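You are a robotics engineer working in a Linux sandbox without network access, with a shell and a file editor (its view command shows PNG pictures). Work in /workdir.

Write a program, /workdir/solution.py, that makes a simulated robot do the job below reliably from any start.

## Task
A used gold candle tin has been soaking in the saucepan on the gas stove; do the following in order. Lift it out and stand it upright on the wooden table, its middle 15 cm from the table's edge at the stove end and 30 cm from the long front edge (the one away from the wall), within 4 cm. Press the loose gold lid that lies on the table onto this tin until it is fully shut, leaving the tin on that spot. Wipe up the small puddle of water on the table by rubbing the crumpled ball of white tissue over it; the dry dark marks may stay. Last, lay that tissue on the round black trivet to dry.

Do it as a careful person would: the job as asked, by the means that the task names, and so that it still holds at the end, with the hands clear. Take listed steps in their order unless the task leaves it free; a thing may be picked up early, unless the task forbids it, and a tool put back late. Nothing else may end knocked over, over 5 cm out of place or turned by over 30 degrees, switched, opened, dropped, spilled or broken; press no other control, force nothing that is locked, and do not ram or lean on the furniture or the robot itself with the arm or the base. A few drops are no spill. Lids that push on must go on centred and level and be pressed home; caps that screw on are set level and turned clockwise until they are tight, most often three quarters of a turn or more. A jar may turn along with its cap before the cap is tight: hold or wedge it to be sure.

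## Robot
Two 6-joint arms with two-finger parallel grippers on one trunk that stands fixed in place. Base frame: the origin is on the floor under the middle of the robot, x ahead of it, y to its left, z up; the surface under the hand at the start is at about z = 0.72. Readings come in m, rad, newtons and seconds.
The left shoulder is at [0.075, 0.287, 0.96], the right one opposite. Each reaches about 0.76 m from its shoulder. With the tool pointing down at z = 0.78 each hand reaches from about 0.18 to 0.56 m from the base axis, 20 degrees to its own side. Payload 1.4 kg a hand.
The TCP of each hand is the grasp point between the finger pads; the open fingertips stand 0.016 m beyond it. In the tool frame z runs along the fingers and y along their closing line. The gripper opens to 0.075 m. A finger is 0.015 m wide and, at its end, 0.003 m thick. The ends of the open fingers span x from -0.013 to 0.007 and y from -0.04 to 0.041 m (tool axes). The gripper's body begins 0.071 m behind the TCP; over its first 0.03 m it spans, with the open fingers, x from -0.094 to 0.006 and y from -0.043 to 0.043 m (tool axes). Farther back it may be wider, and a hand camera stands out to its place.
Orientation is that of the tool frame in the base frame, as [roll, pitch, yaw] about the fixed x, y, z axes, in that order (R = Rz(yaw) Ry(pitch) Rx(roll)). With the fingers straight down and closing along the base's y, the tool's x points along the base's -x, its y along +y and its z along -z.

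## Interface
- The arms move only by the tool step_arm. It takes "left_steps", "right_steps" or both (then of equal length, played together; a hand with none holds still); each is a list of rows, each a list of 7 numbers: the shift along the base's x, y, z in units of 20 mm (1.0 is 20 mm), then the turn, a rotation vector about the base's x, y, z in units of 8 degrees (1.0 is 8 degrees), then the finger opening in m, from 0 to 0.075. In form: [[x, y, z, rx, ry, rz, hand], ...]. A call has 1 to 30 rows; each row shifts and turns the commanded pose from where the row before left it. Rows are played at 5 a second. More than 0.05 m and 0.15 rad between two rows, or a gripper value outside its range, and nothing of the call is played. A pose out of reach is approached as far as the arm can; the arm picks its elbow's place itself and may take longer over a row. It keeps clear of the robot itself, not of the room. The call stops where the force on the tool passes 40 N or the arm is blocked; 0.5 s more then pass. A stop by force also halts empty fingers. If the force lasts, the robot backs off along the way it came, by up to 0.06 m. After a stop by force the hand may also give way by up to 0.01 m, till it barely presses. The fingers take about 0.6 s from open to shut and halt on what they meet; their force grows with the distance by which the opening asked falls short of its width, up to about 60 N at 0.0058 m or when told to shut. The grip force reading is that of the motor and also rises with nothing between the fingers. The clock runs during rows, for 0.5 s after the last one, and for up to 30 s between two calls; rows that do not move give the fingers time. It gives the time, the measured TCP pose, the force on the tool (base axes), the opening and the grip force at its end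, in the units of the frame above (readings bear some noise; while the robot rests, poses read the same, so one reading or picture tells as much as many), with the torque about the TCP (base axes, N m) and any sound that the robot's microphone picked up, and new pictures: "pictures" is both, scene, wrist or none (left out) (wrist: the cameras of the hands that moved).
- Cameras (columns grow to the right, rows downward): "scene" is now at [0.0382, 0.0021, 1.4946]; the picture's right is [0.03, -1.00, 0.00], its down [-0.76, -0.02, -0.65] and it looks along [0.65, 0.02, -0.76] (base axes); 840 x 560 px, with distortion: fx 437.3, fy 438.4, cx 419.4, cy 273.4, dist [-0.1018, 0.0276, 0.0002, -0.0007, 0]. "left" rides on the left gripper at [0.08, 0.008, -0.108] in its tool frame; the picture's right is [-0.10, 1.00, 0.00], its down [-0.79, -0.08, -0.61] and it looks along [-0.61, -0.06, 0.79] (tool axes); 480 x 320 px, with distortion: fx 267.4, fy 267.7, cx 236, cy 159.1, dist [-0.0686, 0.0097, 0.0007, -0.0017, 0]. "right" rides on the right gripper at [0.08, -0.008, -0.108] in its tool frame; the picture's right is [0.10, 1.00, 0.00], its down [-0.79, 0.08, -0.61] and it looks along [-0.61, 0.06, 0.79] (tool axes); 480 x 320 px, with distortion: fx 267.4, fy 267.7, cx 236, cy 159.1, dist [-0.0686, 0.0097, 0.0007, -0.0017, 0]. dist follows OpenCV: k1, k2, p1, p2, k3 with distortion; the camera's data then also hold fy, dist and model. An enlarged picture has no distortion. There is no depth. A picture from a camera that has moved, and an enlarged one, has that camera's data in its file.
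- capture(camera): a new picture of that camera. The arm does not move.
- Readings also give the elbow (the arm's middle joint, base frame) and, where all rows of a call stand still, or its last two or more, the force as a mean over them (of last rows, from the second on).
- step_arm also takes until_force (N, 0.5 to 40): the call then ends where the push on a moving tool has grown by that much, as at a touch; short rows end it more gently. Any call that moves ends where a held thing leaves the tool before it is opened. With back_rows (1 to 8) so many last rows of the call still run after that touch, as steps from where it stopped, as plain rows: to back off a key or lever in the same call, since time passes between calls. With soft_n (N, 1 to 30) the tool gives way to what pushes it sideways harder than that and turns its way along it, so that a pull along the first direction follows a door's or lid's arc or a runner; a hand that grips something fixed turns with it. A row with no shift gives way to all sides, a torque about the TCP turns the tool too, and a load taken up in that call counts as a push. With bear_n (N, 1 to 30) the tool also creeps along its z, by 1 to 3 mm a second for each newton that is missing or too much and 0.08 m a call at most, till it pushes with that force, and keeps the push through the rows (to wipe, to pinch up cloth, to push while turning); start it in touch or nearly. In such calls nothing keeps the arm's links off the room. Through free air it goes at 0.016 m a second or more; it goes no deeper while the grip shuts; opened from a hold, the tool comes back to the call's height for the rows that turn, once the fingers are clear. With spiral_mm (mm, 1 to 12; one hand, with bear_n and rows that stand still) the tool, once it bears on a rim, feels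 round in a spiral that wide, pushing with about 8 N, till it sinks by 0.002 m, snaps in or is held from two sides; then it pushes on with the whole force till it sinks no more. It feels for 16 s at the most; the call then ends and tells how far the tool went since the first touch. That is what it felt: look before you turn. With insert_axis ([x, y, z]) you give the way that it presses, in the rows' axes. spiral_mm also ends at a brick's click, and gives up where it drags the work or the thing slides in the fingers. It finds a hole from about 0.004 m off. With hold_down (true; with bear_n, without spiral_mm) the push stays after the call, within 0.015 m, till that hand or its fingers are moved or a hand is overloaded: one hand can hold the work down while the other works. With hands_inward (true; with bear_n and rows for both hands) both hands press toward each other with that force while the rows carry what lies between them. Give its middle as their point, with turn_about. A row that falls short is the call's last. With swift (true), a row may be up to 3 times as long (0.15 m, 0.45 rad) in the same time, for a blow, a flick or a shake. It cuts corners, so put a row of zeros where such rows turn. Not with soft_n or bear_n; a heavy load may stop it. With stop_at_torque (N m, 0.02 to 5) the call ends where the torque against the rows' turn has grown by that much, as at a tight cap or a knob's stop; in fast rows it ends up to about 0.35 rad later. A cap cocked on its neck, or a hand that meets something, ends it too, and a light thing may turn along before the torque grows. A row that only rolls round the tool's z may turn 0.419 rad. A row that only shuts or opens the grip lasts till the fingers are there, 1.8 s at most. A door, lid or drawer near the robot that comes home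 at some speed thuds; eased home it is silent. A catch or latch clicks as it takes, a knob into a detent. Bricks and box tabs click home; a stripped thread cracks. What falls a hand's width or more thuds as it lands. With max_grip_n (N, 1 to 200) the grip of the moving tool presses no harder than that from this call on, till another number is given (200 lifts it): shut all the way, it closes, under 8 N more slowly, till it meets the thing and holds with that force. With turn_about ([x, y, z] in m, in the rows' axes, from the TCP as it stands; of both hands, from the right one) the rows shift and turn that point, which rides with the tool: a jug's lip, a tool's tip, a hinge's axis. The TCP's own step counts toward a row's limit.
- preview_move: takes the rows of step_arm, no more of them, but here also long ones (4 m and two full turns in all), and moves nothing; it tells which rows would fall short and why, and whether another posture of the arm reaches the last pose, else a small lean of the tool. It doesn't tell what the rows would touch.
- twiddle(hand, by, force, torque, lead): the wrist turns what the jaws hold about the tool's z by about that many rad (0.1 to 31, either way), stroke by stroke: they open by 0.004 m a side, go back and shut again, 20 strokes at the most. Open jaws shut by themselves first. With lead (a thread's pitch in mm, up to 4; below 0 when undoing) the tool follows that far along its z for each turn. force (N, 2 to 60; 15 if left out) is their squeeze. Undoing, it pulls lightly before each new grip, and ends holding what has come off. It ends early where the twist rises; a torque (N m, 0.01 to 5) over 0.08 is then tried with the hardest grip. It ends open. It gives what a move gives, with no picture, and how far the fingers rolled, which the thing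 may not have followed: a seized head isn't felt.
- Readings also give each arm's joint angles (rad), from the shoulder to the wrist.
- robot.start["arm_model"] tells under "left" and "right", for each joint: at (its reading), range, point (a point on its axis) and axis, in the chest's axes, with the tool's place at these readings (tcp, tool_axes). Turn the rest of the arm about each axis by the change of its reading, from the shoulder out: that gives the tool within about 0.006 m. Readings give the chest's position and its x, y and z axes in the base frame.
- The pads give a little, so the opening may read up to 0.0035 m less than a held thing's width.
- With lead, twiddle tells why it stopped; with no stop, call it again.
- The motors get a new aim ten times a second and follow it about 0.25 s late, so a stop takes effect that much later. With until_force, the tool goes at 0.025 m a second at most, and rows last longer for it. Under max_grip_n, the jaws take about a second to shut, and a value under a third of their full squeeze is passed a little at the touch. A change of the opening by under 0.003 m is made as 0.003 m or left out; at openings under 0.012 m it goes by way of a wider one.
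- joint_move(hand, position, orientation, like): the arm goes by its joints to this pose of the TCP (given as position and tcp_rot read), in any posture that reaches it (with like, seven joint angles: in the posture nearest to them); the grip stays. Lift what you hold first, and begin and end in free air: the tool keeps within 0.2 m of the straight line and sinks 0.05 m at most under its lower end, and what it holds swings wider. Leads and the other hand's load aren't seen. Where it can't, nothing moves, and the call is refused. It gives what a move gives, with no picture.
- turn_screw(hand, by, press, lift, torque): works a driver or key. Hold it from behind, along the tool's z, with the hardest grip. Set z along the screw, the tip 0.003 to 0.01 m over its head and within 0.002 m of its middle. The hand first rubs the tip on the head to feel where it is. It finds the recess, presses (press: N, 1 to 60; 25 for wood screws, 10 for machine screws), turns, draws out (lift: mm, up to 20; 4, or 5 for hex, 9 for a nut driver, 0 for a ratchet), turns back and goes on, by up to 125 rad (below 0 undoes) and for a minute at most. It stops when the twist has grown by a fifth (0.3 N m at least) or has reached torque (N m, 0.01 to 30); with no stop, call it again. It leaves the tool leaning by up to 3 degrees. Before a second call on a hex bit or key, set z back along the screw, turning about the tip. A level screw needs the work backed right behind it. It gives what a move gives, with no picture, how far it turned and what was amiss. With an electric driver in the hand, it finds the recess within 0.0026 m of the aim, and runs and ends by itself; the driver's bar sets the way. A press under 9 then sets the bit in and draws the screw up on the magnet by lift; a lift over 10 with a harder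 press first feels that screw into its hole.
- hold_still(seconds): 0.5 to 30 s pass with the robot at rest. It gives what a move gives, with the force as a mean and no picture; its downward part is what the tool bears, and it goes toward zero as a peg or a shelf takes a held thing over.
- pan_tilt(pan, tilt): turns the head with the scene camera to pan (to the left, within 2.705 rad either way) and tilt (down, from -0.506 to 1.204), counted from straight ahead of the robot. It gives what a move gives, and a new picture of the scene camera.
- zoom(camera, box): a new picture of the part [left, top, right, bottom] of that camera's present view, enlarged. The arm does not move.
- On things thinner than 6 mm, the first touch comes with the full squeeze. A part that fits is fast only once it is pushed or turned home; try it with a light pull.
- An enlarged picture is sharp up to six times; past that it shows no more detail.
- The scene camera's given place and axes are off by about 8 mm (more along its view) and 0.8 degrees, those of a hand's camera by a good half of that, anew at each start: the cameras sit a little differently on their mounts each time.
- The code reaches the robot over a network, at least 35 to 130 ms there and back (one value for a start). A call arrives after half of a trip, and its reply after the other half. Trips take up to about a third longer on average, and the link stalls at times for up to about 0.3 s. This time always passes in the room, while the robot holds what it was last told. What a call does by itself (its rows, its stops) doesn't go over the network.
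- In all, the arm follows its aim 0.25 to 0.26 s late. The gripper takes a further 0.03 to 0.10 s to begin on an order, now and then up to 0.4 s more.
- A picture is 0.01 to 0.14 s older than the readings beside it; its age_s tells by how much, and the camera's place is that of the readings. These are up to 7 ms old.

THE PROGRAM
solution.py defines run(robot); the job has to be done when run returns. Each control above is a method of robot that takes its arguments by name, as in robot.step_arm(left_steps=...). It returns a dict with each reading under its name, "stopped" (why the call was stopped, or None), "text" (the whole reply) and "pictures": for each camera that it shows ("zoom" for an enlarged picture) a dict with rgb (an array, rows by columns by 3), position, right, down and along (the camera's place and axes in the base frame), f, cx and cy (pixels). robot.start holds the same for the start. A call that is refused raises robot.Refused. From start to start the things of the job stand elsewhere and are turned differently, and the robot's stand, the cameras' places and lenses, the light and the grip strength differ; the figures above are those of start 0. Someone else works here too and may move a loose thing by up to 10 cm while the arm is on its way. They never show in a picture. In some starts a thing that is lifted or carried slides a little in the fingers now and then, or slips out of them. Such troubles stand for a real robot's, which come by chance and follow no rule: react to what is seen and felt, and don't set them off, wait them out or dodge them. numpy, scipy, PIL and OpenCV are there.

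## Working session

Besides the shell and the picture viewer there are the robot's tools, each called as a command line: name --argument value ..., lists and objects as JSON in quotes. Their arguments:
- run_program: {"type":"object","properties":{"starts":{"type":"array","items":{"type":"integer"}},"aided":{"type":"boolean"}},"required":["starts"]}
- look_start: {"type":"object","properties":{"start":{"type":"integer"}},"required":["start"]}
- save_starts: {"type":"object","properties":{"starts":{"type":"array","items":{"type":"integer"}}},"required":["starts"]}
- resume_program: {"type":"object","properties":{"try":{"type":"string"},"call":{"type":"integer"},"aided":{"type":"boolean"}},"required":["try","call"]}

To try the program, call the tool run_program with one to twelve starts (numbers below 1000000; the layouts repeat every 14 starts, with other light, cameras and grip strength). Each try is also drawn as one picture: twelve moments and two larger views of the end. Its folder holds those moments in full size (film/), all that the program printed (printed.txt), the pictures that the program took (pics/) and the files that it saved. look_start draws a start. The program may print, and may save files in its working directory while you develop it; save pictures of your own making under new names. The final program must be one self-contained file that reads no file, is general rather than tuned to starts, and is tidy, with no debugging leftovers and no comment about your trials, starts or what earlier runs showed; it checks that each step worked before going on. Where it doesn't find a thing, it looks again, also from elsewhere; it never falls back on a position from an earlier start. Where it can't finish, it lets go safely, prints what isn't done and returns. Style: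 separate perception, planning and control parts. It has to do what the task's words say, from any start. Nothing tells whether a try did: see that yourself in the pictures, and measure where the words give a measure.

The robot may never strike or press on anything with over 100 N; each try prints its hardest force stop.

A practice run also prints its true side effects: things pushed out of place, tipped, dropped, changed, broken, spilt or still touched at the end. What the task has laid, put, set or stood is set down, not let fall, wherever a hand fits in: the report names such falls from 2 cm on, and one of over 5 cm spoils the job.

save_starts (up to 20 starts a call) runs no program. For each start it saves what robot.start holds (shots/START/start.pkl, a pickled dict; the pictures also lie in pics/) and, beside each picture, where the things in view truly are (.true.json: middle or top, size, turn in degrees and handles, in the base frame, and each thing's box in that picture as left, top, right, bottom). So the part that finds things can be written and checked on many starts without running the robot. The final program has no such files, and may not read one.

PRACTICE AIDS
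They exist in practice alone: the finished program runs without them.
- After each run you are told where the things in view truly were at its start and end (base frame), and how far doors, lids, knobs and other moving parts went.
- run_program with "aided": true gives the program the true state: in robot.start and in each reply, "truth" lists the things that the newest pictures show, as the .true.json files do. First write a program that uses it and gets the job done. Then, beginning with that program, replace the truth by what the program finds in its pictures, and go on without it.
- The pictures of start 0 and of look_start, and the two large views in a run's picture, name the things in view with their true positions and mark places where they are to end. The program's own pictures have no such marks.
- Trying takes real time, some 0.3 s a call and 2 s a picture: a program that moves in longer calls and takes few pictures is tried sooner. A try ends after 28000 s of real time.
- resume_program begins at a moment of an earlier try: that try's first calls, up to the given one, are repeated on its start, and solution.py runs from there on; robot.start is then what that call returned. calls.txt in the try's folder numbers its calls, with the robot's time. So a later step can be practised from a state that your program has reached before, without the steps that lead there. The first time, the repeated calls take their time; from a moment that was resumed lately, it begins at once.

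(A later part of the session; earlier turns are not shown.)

View /workdir/dev/a.png

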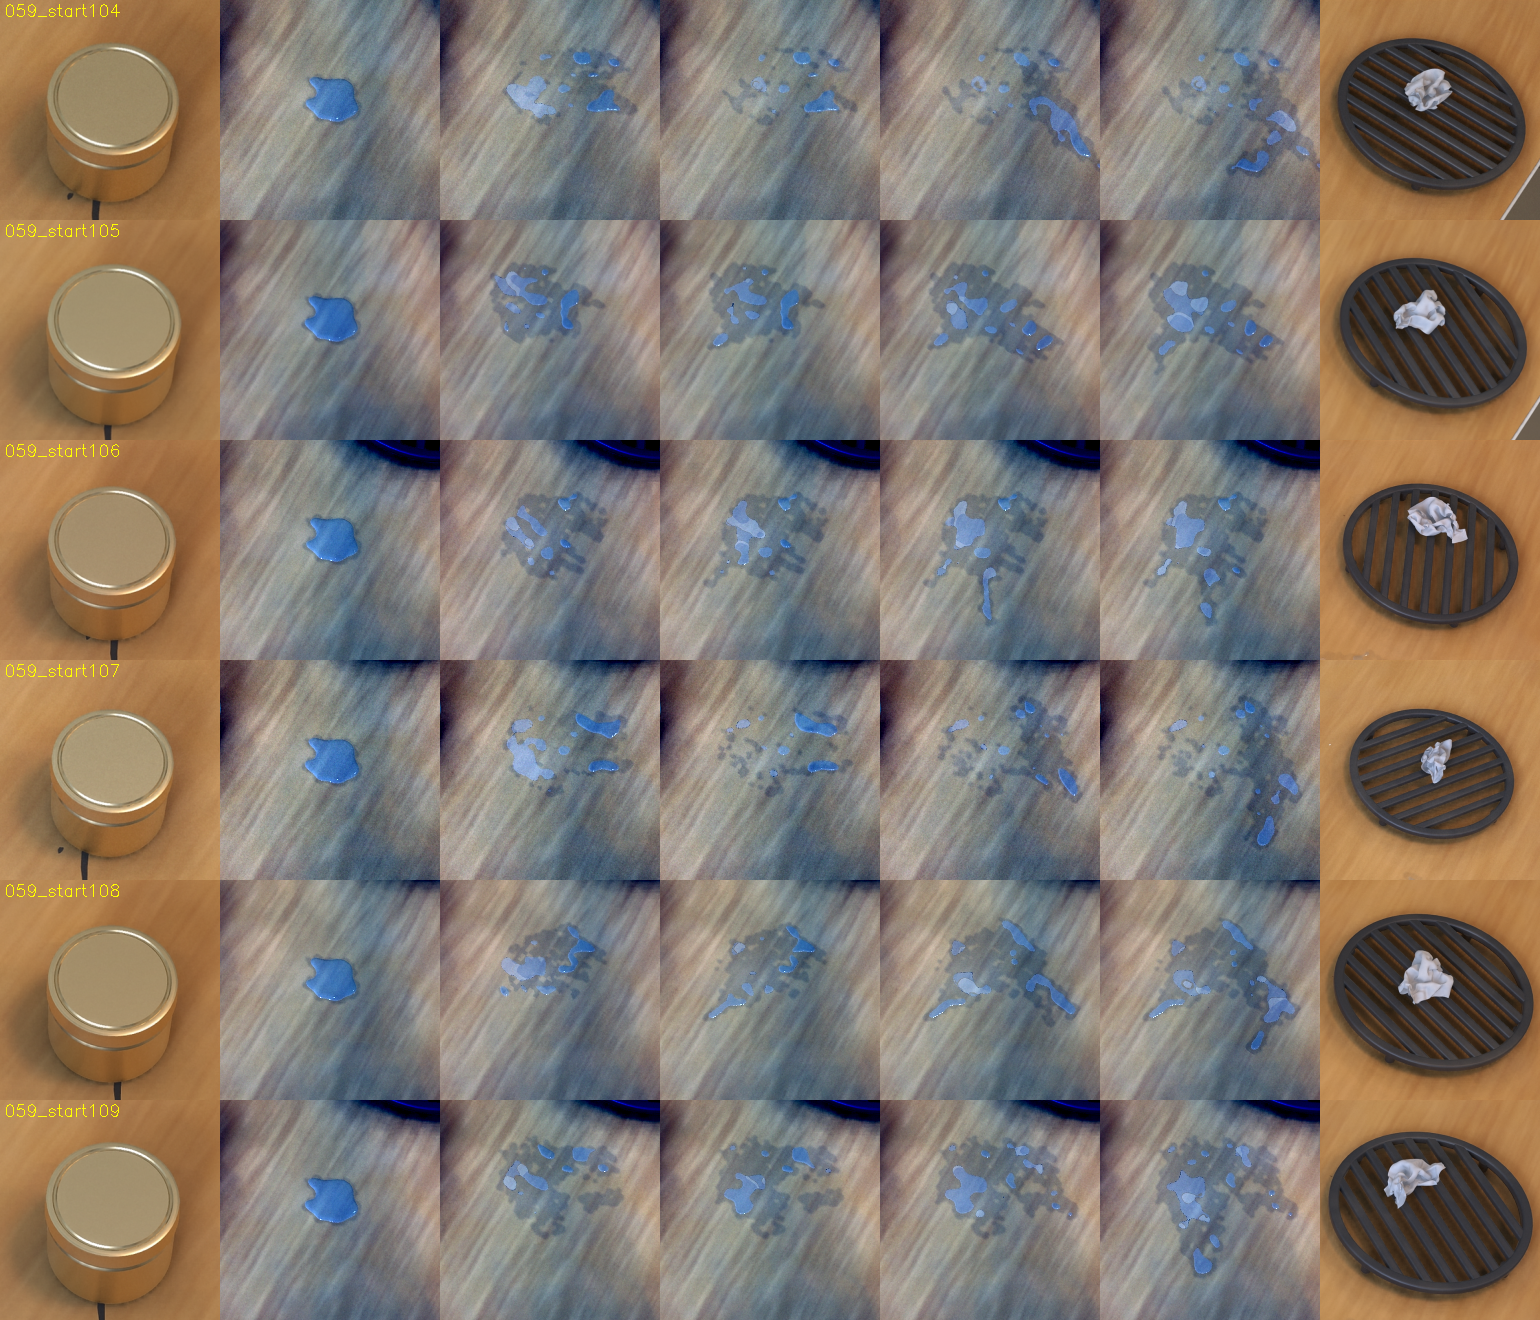

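```bash
cd /workdir; ls src dev; ls runs/059_start104; cat runs/059_start104/printed.txt; grep -n "^def \|^class \|^# " solution.py
```

```text
dev:
a.png
b.png
base.py
both.py
crop.py
devwrap.py
e1.py
e10.py
e10a.py
e11.py
e2.py
e3.py
e4.py
e5.py
e6.py
e7.py
e8.py
e9.py
fin.py
final.sh
fl.py
j1.py
j2.py
j3.py
j4.py
j5.py
j6.py
j7.py
j8.py
j9.py
jl.py
k1.py
k2.py
k3.py
k4.py
k5.py
k6.py
k7.py
kin.py
lid.sh
m0.png
m1.png
m2.png
m3.png
mk.sh
mont.py
pk.py
pl.py
rs.py
show.py
summ.py
sv.py
t.py
t10.py
t11.py
t12.py
t13.py
t14.py
t15.py
t16.py
t17.py
t18.py
t19.py
t2.py
t3.py
t4.py
t5.py
t6.py
t7.py
t8.py
t9.py
t_plan.py
util.py
wbase.py
wet.py

src:
a_head.py
b_view.py
c_scene.py
d_kin.py
e_ctl.py
f_job.py
calls.txt
film
film.png
pics
printed.txt
solution.py
The soaked tissue leaves drops and a thin film on 10 square cm
31:# Colours as (tint, tolerance); see tints().
40:class Setback(Exception):
44:# ----------------------------------------------------------------------------------------------
45:# Geometry
46:# ----------------------------------------------------------------------------------------------
48:def unit(v):
52:def turn(rotvec):
56:def rotvec(matrix):
60:def angle_between(a, b):
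64:def align(a, b):
71:def at_height(point, z):
75:def flat_distance(a, b):
79:def heading(yaw):
83:def tool_axes(yaw, tilt):
89:class Ring:
110:# ----------------------------------------------------------------------------------------------
111:# Perception
112:# ----------------------------------------------------------------------------------------------
114:class View:
165:def blur(image, sigma):
169:def sample(image, pixels):
173:def derivative(image, du, dv):
177:class StepEdges:
189:class LineEdges:
203:def outline(view, ring, count):
211:def leaned(normal, a, b):
215:def ring_candidates(view, edges, guess, across, along, lean, keep=6):
248:def refine_ring(view, edges, ring, guess, along, lean, window):
281:def fit_ring(view, edges, guess, across, along, lean):
289:def tints(rgb):
297:def lid_edges(view, _place):
302:def rim_edges(view, place):
309:class Kind:
328:def camera_from_fingertips(view, gap):
359:class TopView:
403:class Patch:
427:class Table:
442:class Pan:
452:def whole_top(view, z):
456:def find_pan(view):
475:def find_table(top, pan):
506:def find_gold_disc(view, table):
515:def looks_hollow(view, ring):
523:def find_trivet(view, table):
533:def across_bars(view, trivet):
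540:def papery(tint):
545:def paper_patches(top, greatest_area):
549:def find_tissue(top, table, trivet, near):
561:def tissue_ahead(view, expected):
571:def tissue_aside(view, fingertips, yaw):
579:def find_water(top, table, least_area):
585:def find_film(view, scene, middle, radius, tin):
598:def find_clutter(top, table):
605:class Scene:
614:class Lookout:
702:# ----------------------------------------------------------------------------------------------
703:# Planning
704:# ----------------------------------------------------------------------------------------------
709:class Kinematics:
767:def hand_outline():
779:class Obstacles:
796:def disc(centre, radius):
801:def pan_tops(pan):
808:def obstacles_in(scene, others, without=None):
817:def best_yaw(kinematics, obstacles, place, top, tilt):
838:def plan_postures(kinematics, obstacles, places, top, least_tilt=np.radians(20)):
851:def grip_pose(kind, ring, yaw, tilt):
857:def carrying_pose(held, centre, normal, yaw):
864:def free_places(kinematics, scene, obstacles, farthest):
878:def spiral(middle, inner, outer, turns):
885:def stroke(start, yaw, rubbed, table, rings, length=0.075):
897:def wettest(film):
904:def past_handle(start, end, pan):
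910:def keep_off(points, rings, margin):
918:# ----------------------------------------------------------------------------------------------
919:# Control
920:# ----------------------------------------------------------------------------------------------
922:class Link:
941:class Arm:
1128:class Hand(Arm):
1267:# ----------------------------------------------------------------------------------------------
1268:# The job
1269:# ----------------------------------------------------------------------------------------------
1271:def known(*places):
1275:class Job:
1571:def run(robot):
```

```bash
cd /workdir; sed -n 875,1572p solution.py
```

```text
    return chosen


def spiral(middle, inner, outer, turns):
    """A level way that winds round the middle from one radius to another."""
    shares = np.linspace(0, 1, 12 * turns + 1)
    return np.array([middle + (inner + share * (outer - inner)) * heading(2 * np.pi * turns * share)
                     for share in shares])


def stroke(start, yaw, rubbed, table, rings, length=0.075):
    """A straight way from the start onto wood that is not rubbed yet, on which the tissue trails the fingers."""
    def merit(way):
        fresh = np.linalg.norm(way[:, None] - np.vstack(rubbed), axis=-1).min(1)
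        room = min(flat_distance(way[-1], ring.centre) - ring.radius - 0.06 for ring in rings)
        room = min(room, WIPED_RADIUS - 0.02 - flat_distance(way[-1], rubbed[0][0]))
        return np.minimum(fresh, 0.05).mean() + min(room, 0.0) - 0.1 * ~table.holds(way[-1], 0.06)

    steps = np.linspace(0, length, 10)[:, None]
    return max((start - steps * heading(yaw + swing) for swing in np.radians(np.arange(-80, 81, 10))), key=merit)


def wettest(film):
    """The place where the tissue covers the most of the film."""
    points = film.points[::len(film.points) // 500 + 1]
    near = np.linalg.norm(points[:, None] - points, axis=-1) < 0.02
    return points[near[near.sum(1).argmax()]].mean(0)


def past_handle(start, end, pan):
    """A level way between the places that gives the pan's handle a wide berth."""
    between = np.linspace(start, end, 5)[2:4]
    return [keep_off(point[None], [pan.handle_near(point)], 0.1)[0] for point in between] + [end]


def keep_off(points, rings, margin):
    """The points, moved as far as needed to stay a margin outside the rings."""
    for ring in rings:
        away = (points - ring.centre) * [1, 1, 0]
        points = points + unit(away) * np.maximum(ring.radius + margin - np.linalg.norm(away, axis=1), 0)[:, None]
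    return points


# ----------------------------------------------------------------------------------------------
# Control
# ----------------------------------------------------------------------------------------------

class Link:
    """The robot's controls, remembering the newest readings."""

    def __init__(self, robot):
        self.robot = robot
        self.readings = robot.start
        self.sounds = ""

    def call(self, control, **arguments):
        try:
            reply = getattr(self.robot, control)(**arguments)
        except self.robot.Refused as refusal:
            raise Setback(f"{control} was refused: {refusal}") from refusal
        self.sounds += str(reply.get("heard") or "")
        if "left_position" in reply:
            self.readings = reply
        return reply


class Arm:
    """One soft arm. Each joint trails its aim by a friction band, which is learnt and made up for."""

    ROW_SHIFT, ROW_TURN = 0.02, np.radians(8)
    BAND = np.array([0.002, 0.014, 0.010, 0.009, 0.003, 0.002])
    STIFFNESS = np.array([80.0, 80.0, 80.0, 40.0, 20.0, 20.0])
    LEAST_STEP = np.array([0.0004, 0.0008, 0.0012, 0.0015, 0.0015, 0.002])

    def __init__(self, link, side):
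        self.link, self.side = link, side
        start = link.readings
        self.kinematics = Kinematics(start["arm_model"][side], np.array(start["chest position"]))
        self.aim = self.pose()
        self.sag, self.band = np.zeros(6), self.BAND.copy()
        self.opening = OPEN
        place, axes = self.pose()
        camera = View(start["pictures"][side])
        self.lens = start["pictures"][side]
        self.camera_place, self.camera_axes = (camera.position - place) @ axes, camera.axes @ axes
        self.calibrated = False

    def read(self, name):
        return np.array(self.link.readings[f"{self.side}_{name}"], float)

    def pose(self):
        return self.read("position"), Rotation.from_euler("xyz", self.read("tcp_rot")).as_matrix()

    def gap(self):
        return float(self.read("finger_gap"))

    def joints(self):
        read = self.read("joint angles")[self.kinematics.moving]
        matched = self.kinematics.inverse(*self.pose(), read)
        return read if matched is None else matched

    def play(self, aims, **options):
        """Plays one row for each aimed pose; tells why the arm stopped, if it did."""
        rows = []
        for place, axes in aims:
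            shift, swing = place - self.aim[0], rotvec(axes @ self.aim[1].T)
            parts = int(max(np.linalg.norm(shift) / 0.045, np.linalg.norm(swing) / 0.14)) + 1
            row = np.r_[shift / self.ROW_SHIFT, swing / self.ROW_TURN] / parts
            rows += [row.tolist() + [self.opening]] * parts
            self.aim = place, axes
        for first in range(0, len(rows), 30):
            reply = self.link.call("step_arm", **{f"{self.side}_steps": rows[first:first + 30]}, **options)
            if reply["stopped"]:
                self.aim, self.sag = self.pose(), np.zeros(6)
                return reply["stopped"]
        return None

    def move(self, place, axes, speed=0.12, straight=True, free=True):
        """Takes the tool to the pose, on a straight line or else by the shortest way of its joints."""
        here, facing = self.pose()
        start = self.joints()
        goal = self.kinematics.inverse(place, axes, start) if straight else self.kinematics.solve(place, axes, 0.0)
        if goal is None:
            raise Setback(f"the {self.side} hand does not reach {place.round(3)}")
        swing = rotvec(axes @ facing.T)
        count = int(max(np.linalg.norm(place - here), 0.2 * np.linalg.norm(swing)) / (0.2 * speed)) + 1
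        shares = np.linspace(0, 1, count + 1 + (count > 2))
        if count > 2:
            shares = 0.5 * shares + 0.25 * (1 - np.cos(np.pi * shares))
        path = [start]
        for share in shares[1:]:
            point = start + share * (goal - start)
            if straight:
                exact = self.kinematics.inverse(here + share * (place - here), turn(share * swing) @ facing, point)
                point = point if exact is None else exact
            path.append(point)
        return self.follow(path, free)

    def trace(self, corners, axes, speed):
        """Takes the tool through the places at an even speed without a halt, turning it to the axes on the way."""
        here, facing = self.pose()
        corners = np.vstack([here, corners])
        lengths = np.r_[0, np.cumsum(np.linalg.norm(np.diff(corners, axis=0), axis=1))]
        swing = rotvec(axes @ facing.T)
        path = [self.joints()]
        for share in np.linspace(0, 1, int(lengths[-1] / (0.2 * speed)) + 2)[1:]:
            place = np.array([np.interp(share * lengths[-1], lengths, column) for column in corners.T])
            path.append(self.kinematics.inverse(place, turn(share * swing) @ facing, path[-1]))
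            if path[-1] is None:
                raise Setback(f"the {self.side} hand does not reach {place.round(3)}")
        stopped = self.follow(path, False)
        if stopped:
            raise Setback(f"the {self.side} arm stopped: {stopped}")

    def follow(self, path, free):
        """Plays the joint angles, each joint led by its friction; a move in free air teaches that friction."""
        steps = np.diff(path, axis=0)
        ways = np.sign(steps) * (np.abs(steps) * len(steps) > self.LEAST_STEP)
        aims = np.array(path) + self.sag + self.band * np.vstack([ways[:1], ways])
        stopped = self.play([self.kinematics.forward(aim)[:2] for aim in aims])
        if free and not stopped:
            self.learn_friction(aims[-1], path[0], ways[-1], steps[-1] * len(steps))
        return stopped

    def learn_friction(self, aim, start, ways, pace):
        reached = self.joints()
        surprise = aim - reached - self.sag - self.band * ways
        slid = ((reached - start) * ways > 0.003) & (np.abs(pace) > 0.003)
        short = (surprise * ways > 0) & (ways != 0)
        surprise = np.clip(surprise, -0.03, 0.03) * np.where(slid, 1.0, 0.5 * short)
        self.sag += 0.35 * surprise
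        self.band = np.clip(self.band + 0.1 * surprise * ways, 0.3 * self.BAND, 2.5 * self.BAND)

    def go(self, place, axes, speed=0.12, straight=True, within=None):
        """A move through free air; with within, it is trimmed until the tool reads that near."""
        for _ in range(4):
            stopped = self.move(place, axes, speed, straight)
            if stopped:
                raise Setback(f"the {self.side} arm stopped: {stopped}")
            if within is None or np.linalg.norm(self.pose()[0] - place) < within:
                return

    def lift(self, height, speed=0.05):
        """Straight up; where the arm is too short for that, the last part leans back toward the shoulder."""
        place, axes = self.pose()
        top = self.kinematics.within_reach(place + height * UP, axes)
        if flat_distance(top, place) > 0.004:
            self.go(self.kinematics.within_reach(place + 0.7 * height * UP, axes), axes, speed)
        self.go(top, axes, speed)

    def touch_down(self, depth):
        """Lowers the tool in small steps until it rests on something, and takes the load off it."""
        start, axes = self.pose()
        heights, unloaded = [start[2]], self.read("ft_force")[2]
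        for drop in np.arange(0.008, depth + 0.016, 0.004):
            stopped = self.move(start - UP * drop, axes, 0.03, free=False)
            heights.append(self.pose()[0][2])
            if stopped:
                raise Setback(f"the {self.side} arm stopped: {stopped}")
            lag = heights[-1] - (start[2] - drop)
            stalled = len(heights) > 3 and heights[-4] - heights[-1] < 0.003 and lag > 0.008
            if stalled or (self.read("ft_force")[2] - unloaded > 12 and lag > 0.005):
                self.relax()
                return
        raise Setback(f"the {self.side} hand felt nothing under it")

    def bearing_aim(self, joints, force):
        """The aim with which the tool, resting on something at these joints, pushes with the force."""
        torques = self.kinematics.forward(joints)[2][:3].T @ force
        stretch = torques / self.STIFFNESS
        return self.kinematics.forward(joints + self.sag + stretch + np.clip(stretch, -self.band, self.band))[:2]

    def relax(self):
        """Takes the load off the joints without moving the tool."""
        self.play([self.kinematics.forward(self.joints() + self.sag)[:2]])

    def fingers(self, opening, **options):
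        self.opening = opening
        self.play([self.aim] * 4, **options)
        return self.gap()

    def settled_gap(self):
        """The opening once the fingers have come to rest."""
        for _ in range(6):
            if abs(self.gap() - self.fingers(self.opening)) < 0.0003:
                break
        return self.gap()

    def mounted(self, picture):
        place, axes = self.pose()
        return View(picture, place + axes @ self.camera_place, self.camera_axes @ axes.T)

    def look(self, points=None, margin=0.3):
        """The hand camera's picture, enlarged round the points if any are given."""
        if points is None:
            return self.mounted(self.link.call("capture", camera=self.side)["pictures"][self.side])
        box = self.mounted(self.lens).box_around(points, margin)
        return self.mounted(self.link.call("zoom", camera=self.side, box=box)["pictures"]["zoom"])

    def calibrate_camera(self):
        """Finds how the hand camera sits on its mount, from the open fingertips."""
        place, axes = self.pose()
        corners = np.array([[x, y, TIP[2]] for x in (0.02, -0.016) for y in (-0.058, 0.058)])
        view = self.look(place + corners @ axes.T, 0.0)
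        view.position, view.axes = self.camera_place, self.camera_axes
        found = camera_from_fingertips(view, self.gap())
        if found is not None and np.linalg.norm(found - self.camera_place) < 0.018:
            self.camera_place, self.calibrated = found, True
        return self.calibrated




class Hand(Arm):
    """An arm's skills. Its offset leads from the scene camera's places to the arm's own readings."""

    LANDING_CREEP = 0.005  # how far the soft arm stretches out as its load comes to rest

    def __init__(self, link, side, rest, safe_z):
        super().__init__(link, side)
        self.rest, self.safe_z = rest, safe_z
        self.offset = np.zeros(3)
        self.origin = None  # the pose at which the load would be put back
        self.lost_at = None  # where the hand was when a carry was last broken off

    def rise(self):
        height = self.safe_z - self.pose()[0][2]
        if height > 0.01:
            self.lift(height, 0.1)

    def cross_over(self, place, axes, speed=0.2):
        """Up to the safe height, and across to above the place."""
        self.rise()
        above = self.kinematics.within_reach(at_height(place, max(place[2], self.safe_z)), axes)
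        self.go(above, axes, speed, straight=False)

    def travel(self, place, axes, speed=0.2):
        self.cross_over(place, axes, speed)
        if place[2] < self.safe_z:
            self.go(place, axes)

    def park(self):
        if np.linalg.norm(self.pose()[0] - self.rest[0]) > 0.03:
            self.travel(*self.rest)

    def check_camera(self, scene, obstacles):
        """Shows the open fingertips to the hand camera in front of bare wood."""
        for background in [] if self.calibrated else free_places(self.kinematics, scene, obstacles, 0.58)[:3]:
            yaw = self.kinematics.bearing(background)
            place, axes = background - 0.1 * heading(yaw) + 0.1 * UP, tool_axes(yaw, np.radians(20))
            if self.kinematics.solve(at_height(place, self.safe_z), axes) is not None \
                    and obstacles.clearance(place, axes) > 0.025:
                self.travel(place, axes)
                if self.calibrate_camera():
                    return

    def sight(self, kind, ring, doubt, lean, least, view=None):
        """The ring as the hand camera sees it near the expected one."""
        view = view or self.look(Ring(ring.centre, ring.normal, ring.radius + doubt).points(12), 0.12)
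        found = fit_ring(view, kind.edges(view, ring.centre), ring, doubt, doubt, lean)
        if found.support < least:
            raise Setback(f"the {kind.name} is not where the {self.side} hand expects it")
        return found

    def sight_held(self, kind, held, doubt=0.006, view=None):
        """The held thing's ring in the tool frame, after whatever it has slid."""
        self.feel(kind)
        pose = self.pose()
        try:
            held = self.sight(kind, held.in_base(*pose), doubt, 0.08, 0.3, view).in_tool(*pose)
        except Setback:
            if kind is LID:
                raise
        if self.calibrated and kind is LID:
            held.centre[1] = 0.0  # the fingers centre a lid more exactly than its outline shows
        return held

    def feel(self, kind):
        if abs(self.gap() - kind.width + 0.0015) > 0.004:
            raise Setback(f"the {kind.name} is not between the fingers")
< truncated lines 321-414 >
...obot)
        self.lookout = Lookout(self.link)
        self.left = Hand(self.link, "left", (np.array([0.26, 0.48, 0.99]), tool_axes(0.35, 0.17)), PAN_RIM_Z + 0.08)
        self.right = Hand(self.link, "right", (np.array([0.24, -0.52, 0.99]), tool_axes(-0.52, 0.17)), TABLE_Z + 0.125)
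        self.tin_place = self.lid_place = self.tissue_place = self.trivet = self.puddle = None
        self.stood = self.lid_taken = self.shut = self.wiped = self.laid = False
        self.missed_pinches = 0
        self.rubbed, self.stroked = [], []

    def next_step(self):
        kind, tin = self.lookout.tin(known(self.tin_place, self.left.lost_at), self.lid_taken)
        self.tin_place = tin.centre
        self.shut &= kind is LIDDED_TIN
        spot = self.lookout.scene.table.spot
        self.stood = flat_distance(tin.centre, self.goal_for(kind)) < (0.027 if self.lid_taken else 0.02)
        if not self.stood and (self.shut or kind is OPEN_TIN):
            return self.stand_tin, (kind, tin)
        if not self.shut:
            return self.shut_tin, (kind, tin)
        self.trivet, _ = self.lookout.trivet()
        tissue = self.lookout.tissue(known(self.tissue_place, spot)[0])
        self.tissue_place = tissue.centre
        if not self.wiped:
            return self.wipe, (tin, tissue)
        from_middle = np.linalg.norm((tissue.points - self.trivet.centre)[:, :2], axis=1)
        self.laid = np.percentile(from_middle, 90) < TRIVET_RADIUS - 0.01
        return (None, ()) if self.laid else (self.move_tissue, (tin, tissue))

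    def goal_for(self, kind):
        """Where the tin's top is to be; the open tin stands short by what the lid will push it on."""
        goal = at_height(self.lookout.scene.table.spot, TABLE_Z + kind.height)
        push = self.SEATING_PUSH if kind is OPEN_TIN else 0.0
        return goal - push * heading(self.right.kinematics.bearing(goal))

    def stand_tin(self, kind, seen):
        """Takes the tin from wherever it stands to its spot."""
        hand, scene, goal = self.left, self.lookout.scene, self.goal_for(kind)
        obstacles = obstacles_in(scene, [], seen.centre)
        tilt, (yaw, goal_yaw) = plan_postures(hand.kinematics, obstacles,
                                              [place - 0.01 * UP for place in (seen.centre, goal)], hand.safe_z)
        hand.check_camera(scene, obstacles_in(scene, [seen]))
        ring = hand.grip(kind, hand.approach(kind, seen, yaw, tilt), yaw, tilt)
        held = ring.in_tool(*hand.pose())
        hand.draw_out(ring, scene.pan)
        hand.rise()
        held = hand.sight_held(kind, held)
        self.tin_place = goal
        goal = goal + hand.offset - hand.LANDING_CREEP * heading(goal_yaw)
        upright = turn(UP * (goal_yaw - yaw)) @ ring.normal
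        place, axes = carrying_pose(held, goal, upright, goal_yaw)
        if flat_distance(hand.pose()[0], place) > 0.2:
            above = hand.kinematics.within_reach(at_height(place, hand.safe_z), axes)
            hand.trace(past_handle(hand.pose()[0], above, scene.pan), axes, 0.12)
        hand.travel(place + UP * 0.035, axes, 0.12)
        hand.origin = place, axes
        hand.set_down(*carrying_pose(hand.sight_held(kind, held), goal, upright, goal_yaw))

    def shut_tin(self, kind, tin):
        hand = self.right
        seen = self.lookout.lid(known(self.lid_place, hand.lost_at, tin.centre)) if kind is OPEN_TIN else tin
        scene, self.lid_place = self.lookout.scene, seen.centre
        obstacles = obstacles_in(scene, [tin] if kind is OPEN_TIN else [], seen.centre)
        tilt, (yaw,) = plan_postures(hand.kinematics, obstacles, [seen.centre], hand.safe_z, self.SEATING_TILT)
        hand.check_camera(scene, obstacles_in(scene, [tin, seen]))
        lid = hand.approach(LID, seen, yaw, tilt, 0.08 if kind is OPEN_TIN else 0.3)
        if kind is OPEN_TIN or angle_between(lid.normal, UP) > np.radians(7):
            lid = hand.grip(LID, lid, yaw, tilt)
            held = lid.in_tool(*hand.pose())
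            self.lid_taken = True
            hand.draw_out(lid, scene.pan)
            if tilt > self.SEATING_TILT + np.radians(3):
                held = self.regrip_lid(held, lid.normal, scene, obstacles).in_tool(*hand.pose())
            hand.lift(0.03)
            rim = Ring(at_height(tin.centre, TABLE_Z + TIN_HEIGHT) + hand.offset, UP, RIM_RADIUS)
            lid = self.seat_lid(hand.sight_held(LID, held), rim, hand.kinematics.bearing(rim.centre))
        self.press_lid(lid)

    def regrip_lid(self, held, normal, scene, obstacles):
        """A lid gripped far out is held edge-on to the camera: it is set down nearer and gripped more steeply."""
        hand = self.right
        place = free_places(hand.kinematics, scene, obstacles, 0.44)[0] + LID_HEIGHT * UP
        tilt, (yaw,) = plan_postures(hand.kinematics, obstacles, [place], hand.safe_z, self.SEATING_TILT)
        lid, self.lid_place = Ring(place + hand.offset, normal, LID_RADIUS), place
        hand.set_down(*carrying_pose(held, lid.centre, lid.normal, yaw))
        axes = tool_axes(yaw, tilt)
        hand.go(lid.centre - 0.8 * STANDOFF * axes[:, 2], axes)
        return hand.grip(LID, hand.sight(LID, lid, 0.025, 0.08, 0.5), yaw, tilt)

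    def seat_lid(self, held, rim, yaw):
        """Hooks the tipped lid's near edge over the rim, pushes on so that the tin centres itself, and levels it."""
        hand = self.right

        def pose_over(height, ahead=0.0, tip=0.0):
            frame = align(UP, rim.normal) @ turn(UP * yaw)
            normal = frame @ [-np.sin(tip), 0.0, np.cos(tip)]
            return carrying_pose(held, rim.centre + frame @ [ahead, 0.0, height] + LID_HEIGHT * normal, normal, yaw)

        hand.travel(*pose_over(0.05), 0.12)
        for _ in range(3):
            for height, doubt, lean, least in ((0.042, 0.025, 0.05, 0.4), (0.022, 0.003, 0.003, 0.25)):
                hand.go(*pose_over(height), 0.05)
                around = Ring(rim.centre, UP, RIM_RADIUS + doubt / 2)
                view = hand.look(np.r_[around.points(12), held.in_base(*hand.pose()).points(12)], 0.12)
                held = hand.sight_held(LID, held, 0.004, view)
                rim = hand.sight(OPEN_TIN, rim, doubt, lean, least, view)
            hand.go(*pose_over(0.012, -0.008, self.HOOKING_TIP), 0.04)
            hand.go(*pose_over(0.0025, -0.008, self.HOOKING_TIP), 0.02, within=0.0015)
            hand.go(*pose_over(0.002, self.SEATING_PUSH - 0.002, self.HOOKING_TIP), 0.012)
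            stopped = hand.move(*pose_over(-0.008, self.SEATING_PUSH), 0.025, free=False)
            lid = hand.sight_held(LID, held).in_base(*hand.pose())
            if not stopped and (lid.centre - rim.centre) @ rim.normal < LID_HEIGHT - 0.0045:
                hand.offset = rim.centre - at_height(self.tin_place, TABLE_Z + TIN_HEIGHT)
                hand.relax()
                hand.release()
                lid = hand.sight(LID, lid, 0.01, 0.15, 0.45)
                if angle_between(lid.normal, rim.normal) > np.radians(6):
                    raise Setback("the lid sits askew")
                return lid
            hand.lift(0.015, 0.03)
        raise Setback("the lid does not go over the rim")

    def press_lid(self, lid):
        """Presses the middle of the lid with the shut fingers, harder and harder until it snaps home."""
        hand = self.right
        hand.fingers(0.0, max_grip_n=20)
        axes = tool_axes(hand.kinematics.bearing(lid.centre), np.radians(12))
        hand.go(lid.centre + 0.016 * UP - TIP[2] * axes[:, 2], axes, 0.06, within=0.003)
        hand.touch_down(0.03)
        joints = hand.joints()
        for force in (8, 14, 20, 26, 32):
            if "snap" in self.link.sounds or hand.play([hand.bearing_aim(joints, -force * UP)] * 3):
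                break
        hand.relax()
        hand.lift(0.04)
        if "snap" not in self.link.sounds:
            raise Setback("the lid does not snap home")
        self.shut = True

    def pinch_tissue(self, tin, tissue):
        """Pinches the tissue by its near edge, deeper after each miss, so that most of it stays free to soak.

        On the trivet it is taken near its middle, with the fingertips kept above the bars.
        """
        hand, scene = self.right, self.lookout.scene
        on_bars = flat_distance(tissue.centre, self.trivet.centre) < TRIVET_RADIUS
        share = 0.2 if on_bars else max(0.85 - 0.3 * self.missed_pinches, 0.0)

        def edge(yaw):
            return share * np.percentile((tissue.points - tissue.centre) @ heading(yaw), 3) * heading(yaw)

        aim = tissue.centre + edge(hand.kinematics.bearing(tissue.centre)) + 0.007 * UP
        tilt, (yaw,) = plan_postures(hand.kinematics, obstacles_in(scene, [tin], tissue.centre), [aim],
                                     hand.safe_z, self.PINCHING_TILT)
        axes, ahead, aside = tool_axes(yaw, tilt), heading(yaw), heading(yaw + np.pi / 2)
        middle = tissue.centre + hand.offset
        for move, back, up in ((hand.travel, 0.06, 0.075), (hand.go, 0.035, 0.04)):
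            move(middle - back * ahead + up * UP, axes)
            seen = tissue_ahead(hand.look(), middle)
            if seen is None or abs((seen - middle) @ aside) > 0.022 or abs((seen - middle) @ ahead) > 0.035:
                raise Setback("the tissue is not where the hand expects it")
            middle = middle + ((seen - middle) @ aside) * aside
        place = middle + edge(yaw) - axes @ TIP
        hand.go(place + 0.008 * UP, axes, 0.05, within=0.004)
        if on_bars:
            hand.go(place - (0.005 + 0.002 * self.missed_pinches) * UP, axes, 0.03, within=0.002)
        else:
            hand.touch_down(0.035)
        hand.fingers(0.0, max_grip_n=15)
        self.missed_pinches += 1
        hand.feel_tissue()
        hand.origin = hand.pose()
        hand.lift(0.04)
        hand.feel_tissue()
        self.missed_pinches = 0

    def wipe(self, tin, tissue):
        """Soaks the puddle up in slow circles, then strokes over the drops that are still to be seen."""
        hand, table = self.right, self.lookout.scene.table
        self.puddle = self.puddle or self.lookout.puddle()
        self.pinch_tissue(tin, tissue)
        middle = self.tissue_place = self.puddle.centre
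        yaw = hand.kinematics.bearing(middle)
        for _ in range(self.MOST_STROKES + 3):
            hand.cross_over(middle + 0.2 * heading(yaw - 1.1), tool_axes(yaw, self.RUBBING_TILT))
            hand.feel_tissue()
            film = self.lookout.film(middle, tin)
            drops = film.away_from(self.stroked, 0.02)
            if not self.rubbed or film.share_of(self.puddle) > 0.6:
                rub = self.drape(middle, yaw, tin)
                for inner, outer, speed in self.SOAKING_CIRCLES:
                    rub(spiral(middle, inner, outer, 3), speed)
                start = self.rubbed[-1][-1]
            elif drops.area > self.FEW_DROPS and len(self.stroked) < self.MOST_STROKES:
                start = wettest(drops)
                rub = self.drape(start, yaw, tin)
                self.link.call("hold_still", seconds=3)
                self.stroked.append(start)
            else:
                if film.area > self.FEW_DROPS:
                    print(f"The soaked tissue leaves drops and a thin film on {film.area * 1e4:.0f} square cm")
                self.wiped = True
                return self.lay_tissue()
            rub(stroke(start, yaw, self.rubbed, table, [tin, self.trivet]), self.STROKE_SPEED)
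        raise Setback("the puddle is still there")

    def drape(self, water, yaw, tin):
        """Lays the held tissue on the place; gives a function that rubs it along a way at a speed."""
        hand = self.right
        axes, ahead = tool_axes(yaw, self.RUBBING_TILT), heading(yaw)
        lead = TISSUE_LEAD * ahead

        def tool_places(way):
            fingertips = keep_off(keep_off(np.atleast_2d(way) - lead, [self.trivet], 0.02), [tin], 0.05)
            return fingertips + hand.offset - axes @ TIP

        def rub(way, speed):
            hand.trace(tool_places(way) + 0.001 * UP, axes, speed)
            hand.origin = hand.pose()
            hand.feel_tissue()
            self.rubbed.append(way)

        start = tool_places(water)[0]
        hand.travel(hand.kinematics.within_reach(start + 0.06 * UP + 0.035 * ahead, axes), axes)
        hand.feel_tissue()
        hand.go(start + (0.003 if self.rubbed else 0.008) * UP, axes, 0.04)
        if not self.rubbed:
            hand.touch_down(0.03)
            hand.offset[2] += hand.pose()[0][2] - start[2]
        fingertips = at_height(start + axes @ TIP, TISSUE_Z + hand.offset[2])
        lead = lead + tissue_aside(hand.look(), fingertips, yaw) * heading(yaw + np.pi / 2)
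        return rub

    def move_tissue(self, tin, tissue):
        self.pinch_tissue(tin, tissue)
        self.lay_tissue()

    def lay_tissue(self):
        """Lowers the hanging tissue while drawing it across the trivet's bars, and lets go."""
        hand = self.right
        trivet = self.trivet
        for _ in range(3):
            middle = trivet.centre + hand.offset
            yaw = hand.kinematics.bearing(middle)
            tilt, _ = plan_postures(hand.kinematics, Obstacles([]), [middle + 0.02 * UP], hand.safe_z)
            axes = tool_axes(yaw, tilt)
            hand.cross_over(middle + 0.02 * heading(yaw), axes, 0.15)
            expected, (trivet, across) = trivet, self.lookout.trivet()
            if flat_distance(expected.centre, trivet.centre) < 0.012:
                break
        hand.feel_tissue()
        across = across * np.sign(across @ heading(yaw))
        fingertips = middle - 0.008 * heading(yaw) - axes @ TIP
        hand.go(hand.kinematics.within_reach(fingertips + 0.015 * across + 0.06 * UP, axes), axes, 0.06)
        hand.go(fingertips - 0.025 * across + 0.006 * UP, axes, 0.04, within=0.004)
        self.tissue_place = trivet.centre
        hand.release(0.03)

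    def undone(self):
        """The steps that are not known to be done."""
        steps = (("the tin stands on its spot", self.stood), ("the lid is shut", self.shut),
                 ("the puddle is wiped up", self.wiped), ("the tissue lies on the trivet", self.laid))
        return [name for name, done in steps if not done]

    def run(self):
        tries = Counter()
        while max(tries.values(), default=0) <= self.TRIES:
            step = self.next_step
            try:
                self.left.clear()
                self.right.clear()
                step, arguments = self.next_step()
                if step is None or tries[step] == self.TRIES:
                    break
                step(*arguments)
            except Setback as setback:
                print(f"Setback: {setback}")
            tries[step] += 1
        for hand in (self.left, self.right):
            hand.give_up()
        for name in self.undone():
            print(f"Not done: {name}")


def run(robot):
    Job(robot).run()
```

```bash
cd /workdir; sed -n 1,42p solution.py; sed -n 535,700p solution.py; ls shots | head -30; ls shots/0; cat shots/0/pics/*scene.true.json | head -150
```

```text
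"""Lift a candle tin out of a saucepan, lid it, wipe up a puddle and lay the tissue on the trivet.

Parts: geometry, perception (pictures -> places), planning (places -> hand poses),
control (hand poses -> motor rows) and the job, which ties them together.
Lengths are in metres, angles in radians, places in the robot's base frame.
"""
from collections import Counter
from contextlib import suppress
from dataclasses import dataclass
from itertools import product
from typing import Callable

import cv2
import numpy as np
from scipy import ndimage
from scipy.spatial import KDTree
from scipy.spatial.transform import Rotation

TABLE_Z = 0.72
TIN_RADIUS, TIN_HEIGHT = 0.034, 0.054
RIM_RADIUS = 0.033
LID_RADIUS, LID_HEIGHT = 0.0355, 0.012
PAN_RADIUS, PAN_FLOOR_Z, PAN_RIM_Z = 0.090, 0.748, 0.829
HANDLE_END, HANDLE_HALF_WIDTH = 0.24, 0.014
TRIVET_RADIUS, TRIVET_HEIGHT = 0.09, 0.018
TISSUE_Z = TABLE_Z + 0.01
TISSUE_LEAD = 0.03  # how far the middle of the pinched tissue lies ahead of the fingertips
WIPED_RADIUS = 0.13  # how far from the puddle's middle the rubbing may spread water
SPOT_FROM_END, SPOT_FROM_FRONT = 0.15, 0.30
EDGING = 0.009  # how far inside the table's white edge its wood seems to end
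# Colours as (tint, tolerance); see tints().
WOOD_TINT = (0.0, 0.0, -0.1), (0.10, 0.20, 0.6)
LID_TINT = (0.19, 0.39, 0.10), (0.085, 0.18, 0.4)
WATER_TINT = (0.10, 0.33, -0.02), (0.08, 0.17, 0.25)
OPEN = 0.075
TIP = np.array([0.007, 0.0, 0.016])  # the fingertips' corner on the camera's side, tool frame
UP = np.array([0.0, 0.0, 1.0])


class Setback(Exception):
    """A step did not work out; the job looks again and decides what to do next."""

    top = TopView(view, trivet.centre, 0.55 * TRIVET_RADIUS, 0.001)
    slopes = np.stack(np.gradient(top.tint[..., 2]), -1).reshape(-1, 2)
    return at_height(np.linalg.eigh(slopes.T @ slopes)[1][:, -1], 0.0)


def papery(tint):
    """Where the tint is that of the tissue: white when dry, light grey when wet."""
    return (tint[..., 1] > 0.55) & (tint[..., 2] > -0.3)


def paper_patches(top, greatest_area):
    return top.patches(ndimage.binary_opening(papery(top.tint) & top.seen), 0.0002, greatest_area)


def find_tissue(top, table, trivet, near):
    """Of the small white patches that lie by themselves or on the trivet, the one nearest to a place."""
    def cost(patch):
        on_trivet = trivet is not None and flat_distance(patch.centre, trivet.centre) < TRIVET_RADIUS + 0.03
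        return flat_distance(patch.centre, near) + (0.0 if on_trivet else 0.5 * (1 - patch.alone))

    balls = [patch for patch in paper_patches(top, 0.007)
             if table.holds(patch.centre, 0.01) and flat_distance(patch.centre, table.spot) < 0.55
             and all(0.012 < patch.width(heading(a)) < 0.13 for a in np.arange(4) * np.pi / 4)]
    return min((patch for patch in balls if cost(patch) < 0.55), key=cost, default=None)


def tissue_ahead(view, expected):
    """The middle of the tissue as a low camera sees it near the expected place, or None."""
    balls = paper_patches(TopView(view, expected, 0.08, 0.001), 0.02)
    if not balls:
        return None
    rays = min(balls, key=lambda patch: flat_distance(patch.centre, expected) / patch.area).points - view.position
    sight = np.sum(rays / np.linalg.norm(rays, axis=1, keepdims=True) ** 4, 0)
    return view.position + sight * (expected[2] - view.position[2]) / sight[2]


def tissue_aside(view, fingertips, yaw):
    """How far to the left the tissue lies that trails on the table ahead of the fingertips."""
    patches = paper_patches(TopView(view, fingertips + 0.03 * heading(yaw), 0.065, 0.001), 0.02)
    points = np.vstack([fingertips] + [patch.points for patch in patches])
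    aside = (points - fingertips) @ heading(yaw + np.pi / 2)
    return float(np.clip(0.4 * (aside.min() + aside.max()), -0.02, 0.02))


def find_water(top, table, least_area):
    """The wet patches: as bright as the wood round them but greyer."""
    wet = ndimage.binary_opening(top.like(WATER_TINT) > 0.5) & table.holds(top.points, 0.01)
    return [patch for patch in top.patches(wet, least_area, 0.008) if patch.alone > 0.8]


def find_film(view, scene, middle, radius, tin):
    """The places within the radius where water still stands; wood that is merely damp keeps its colour."""
    top = TopView(view, middle, radius, 0.0005)
    blueness = top.tint[..., 1]
    wet = ndimage.binary_opening((blueness > 0.18) & (blueness < 0.5) & (top.tint[..., 2] > -0.6), iterations=2)
    points = top.points[wet & top.seen]
    keep = (np.linalg.norm(points - middle, axis=1) < radius) & scene.table.holds(points, 0.015)
    for z in np.linspace(TABLE_Z, tin.centre[2], 5):
        hidden = view.on_level(view.project(at_height(tin.centre, z)), TABLE_Z)
        keep &= np.linalg.norm(points - hidden, axis=1) > tin.radius + 0.01
    return Patch(points[keep], keep.sum() * top.pitch ** 2, 1.0)


def find_clutter(top, table):
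    """The places on the table where something other than bare wood or water shows."""
    covered = ndimage.binary_opening(top.seen & ~top.wood & (top.like(WATER_TINT) < 0.2), iterations=3)
    return top.points[::3, ::3][(covered & table.holds(top.points, 0.015))[::3, ::3]]


@dataclass
class Scene:
    """One picture of the whole work place and the large things in it."""
    view: View
    top: TopView
    table: Table
    pan: Pan
    trivet: Ring


class Lookout:
    """The scene camera. What one head pose does not show is looked for from the next."""

    HEAD_POSES = (-0.1, 1.0), (0.15, 1.05), (-0.35, 0.9)

    def __init__(self, link):
        self.link = link
        self.scene = None

    def survey(self, pan, tilt):
        view = View(self.link.call("pan_tilt", pan=pan, tilt=tilt)["pictures"]["scene"])
        top = whole_top(view, TABLE_Z)
        saucepan = find_pan(view) or (self.scene and self.scene.pan)
        table = self.scene.table if self.scene else saucepan and find_table(top, saucepan)
        if table:
            self.scene = Scene(view, top, table, saucepan, find_trivet(view, table))
        return bool(table)

    def find(self, what, finder):
        for pose in self.HEAD_POSES:
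            found = self.survey(*pose) and finder()
            if found:
                return found
        raise Setback(f"{what} is nowhere to be seen")

    def enlarge(self, centre, radius):
        box = self.scene.view.box_around(Ring(centre, UP, radius).points(8))
        return View(self.link.call("zoom", camera="scene", box=box)["pictures"]["zoom"])

    def first_ring(self, guesses):
        """The kind and ring of the first (kinds, place, doubt) that an enlarged picture bears out, or None."""
        for kinds, place, doubt in guesses:
            view = self.enlarge(place, doubt + 0.05)
            for kind in kinds:
                ring = fit_ring(view, kind.edges(view, place), Ring(place, UP, kind.radius), doubt, 0.025, 0.08)
                ring.centre = view.on_level(view.project(ring.centre), place[2])
                if ring.support > 0.5 and looks_hollow(view, ring) == (kind is OPEN_TIN):
                    return kind, ring
        return None

    def search_round(self, places, kinds):
        """Guesses that cover the table as far round the places as a thing may have strayed."""
        shifts = sorted(product((-0.11, 0.0, 0.11), repeat=2), key=np.linalg.norm)
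        tiles = [at_height(place[:2] + shift, TABLE_Z + kinds[0].height) for shift in shifts for place in places]
        return [(kinds, tile, 0.06) for tile in tiles if self.scene.table.holds(tile, -0.06)]

    def tin(self, last_known, may_be_lidded):
        """The tin's kind and ring, in the pan or on the table near where it was last known to be."""
        def guesses():
            in_pan = [OPEN_TIN], at_height(self.scene.pan.rim.centre, PAN_FLOOR_Z + TIN_HEIGHT), 0.055
            on_table = self.search_round(last_known, [LIDDED_TIN, OPEN_TIN] if may_be_lidded else [OPEN_TIN])
            return on_table[:1] + [in_pan] + on_table[1:] + self.search_round([in_pan[1]], [OPEN_TIN])
        return self.find("the tin", lambda: self.first_ring(guesses()))

    def lid(self, last_known):
        def guesses():
            place = find_gold_disc(self.scene.view, self.scene.table)
            return ([] if place is None else [([LID], place, 0.025)]) + self.search_round(last_known, [LID])
        return self.find("the lid", lambda: self.first_ring(guesses()))[1]

    def tissue(self, near):
        """The tissue's outline, at the height at which it lies on the table or on the trivet."""
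        def finder():
            table, trivet = self.scene.table, self.scene.trivet
            rough = find_tissue(whole_top(self.scene.view, TISSUE_Z), table, trivet, near)
            return rough and find_tissue(TopView(self.enlarge(rough.centre, 0.08), rough.centre, 0.16, 0.001),
                                         table, trivet, rough.centre)
        tissue = self.find("the tissue", finder)
        view, trivet = self.scene.view, self.scene.trivet
        raised = view.on_level(view.project(tissue.points), TISSUE_Z + TRIVET_HEIGHT)
        if trivet and flat_distance(raised.mean(0), trivet.centre) < TRIVET_RADIUS:
            tissue.points = raised
        return tissue

    def puddle(self):
        return self.find("the puddle", lambda: max(find_water(self.scene.top, self.scene.table, 0.0003),
                                                   key=lambda patch: patch.area, default=None))

    def trivet(self):
        """The trivet's ring and the direction across its bars."""
        ring = self.find("the trivet", lambda: self.scene.trivet)
        return ring, across_bars(self.enlarge(ring.centre, TRIVET_RADIUS), ring)

    def film(self, middle, tin):
        """What water still stands round the place."""
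        return find_film(self.enlarge(middle, WIPED_RADIUS), self.scene, middle, WIPED_RADIUS, tin)

0
1
10
11
12
13
2
3
4
5
6
7
8
9
pics
start.pkl
{"time_s": 0.0, "things": [{"name": "used tin", "centre": [0.389, 0.233, 0.775], "size": [0.068, 0.068, 0.054], "yaw": -45.0, "tilt": 0, "foot_top_z": [0.748, 0.802], "box": [274, 356, 317, 403]}, {"name": "table middle", "top": [0.601, -0.177, 0.72], "size": [0.48, 0.17], "yaw": -45.0}, {"name": "crumpled tissue", "centre": [0.658, -0.157, 0.729], "corners": [[0.699, -0.158, 0.72], [0.646, -0.12, 0.727], [0.613, -0.15, 0.726], [0.665, -0.19, 0.724]], "top_z": 0.74, "own_corners": [[0.613, -0.15, 0.726], [0.663, -0.19, 0.72], [0.699, -0.158, 0.72], [0.656, -0.124, 0.721]], "lies_open": 0.61, "box": [482, 272, 511, 289]}, {"name": "trivet", "top": [0.556, -0.457, 0.738], "size": [0.122, 0.122], "yaw": -122.0}, {"name": "saucepan", "centre": [0.431, 0.176, 0.785], "size": [0.336, 0.189, 0.087], "yaw": -57.0, "tilt": 0, "foot_top_z": [0.742, 0.829], "handles": [[0.485, 0.094, 0.815]], "box": [232, 317, 337, 429]}, {"name": "tin lid", "centre": [0.58, -0.042, 0.726], "size": [0.071, 0.071, 0.012], "yaw": -45.0, "tilt": 0, "foot_top_z": [0.72, 0.732], "box": [430, 299, 463, 329]}, {"name": "gas knob", "centre": [0.272, 0.213, 0.644], "handles": [[0.267, 0.212, 0.644]], "moves": "turns", "axis": [0.97, 0.22, 0.0], "pivot": [0.299, 0.219, 0.644], "now": -0.0, "shut_open": [0.0, -120.0], "box": [301, 455, 321, 479]}]}
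```

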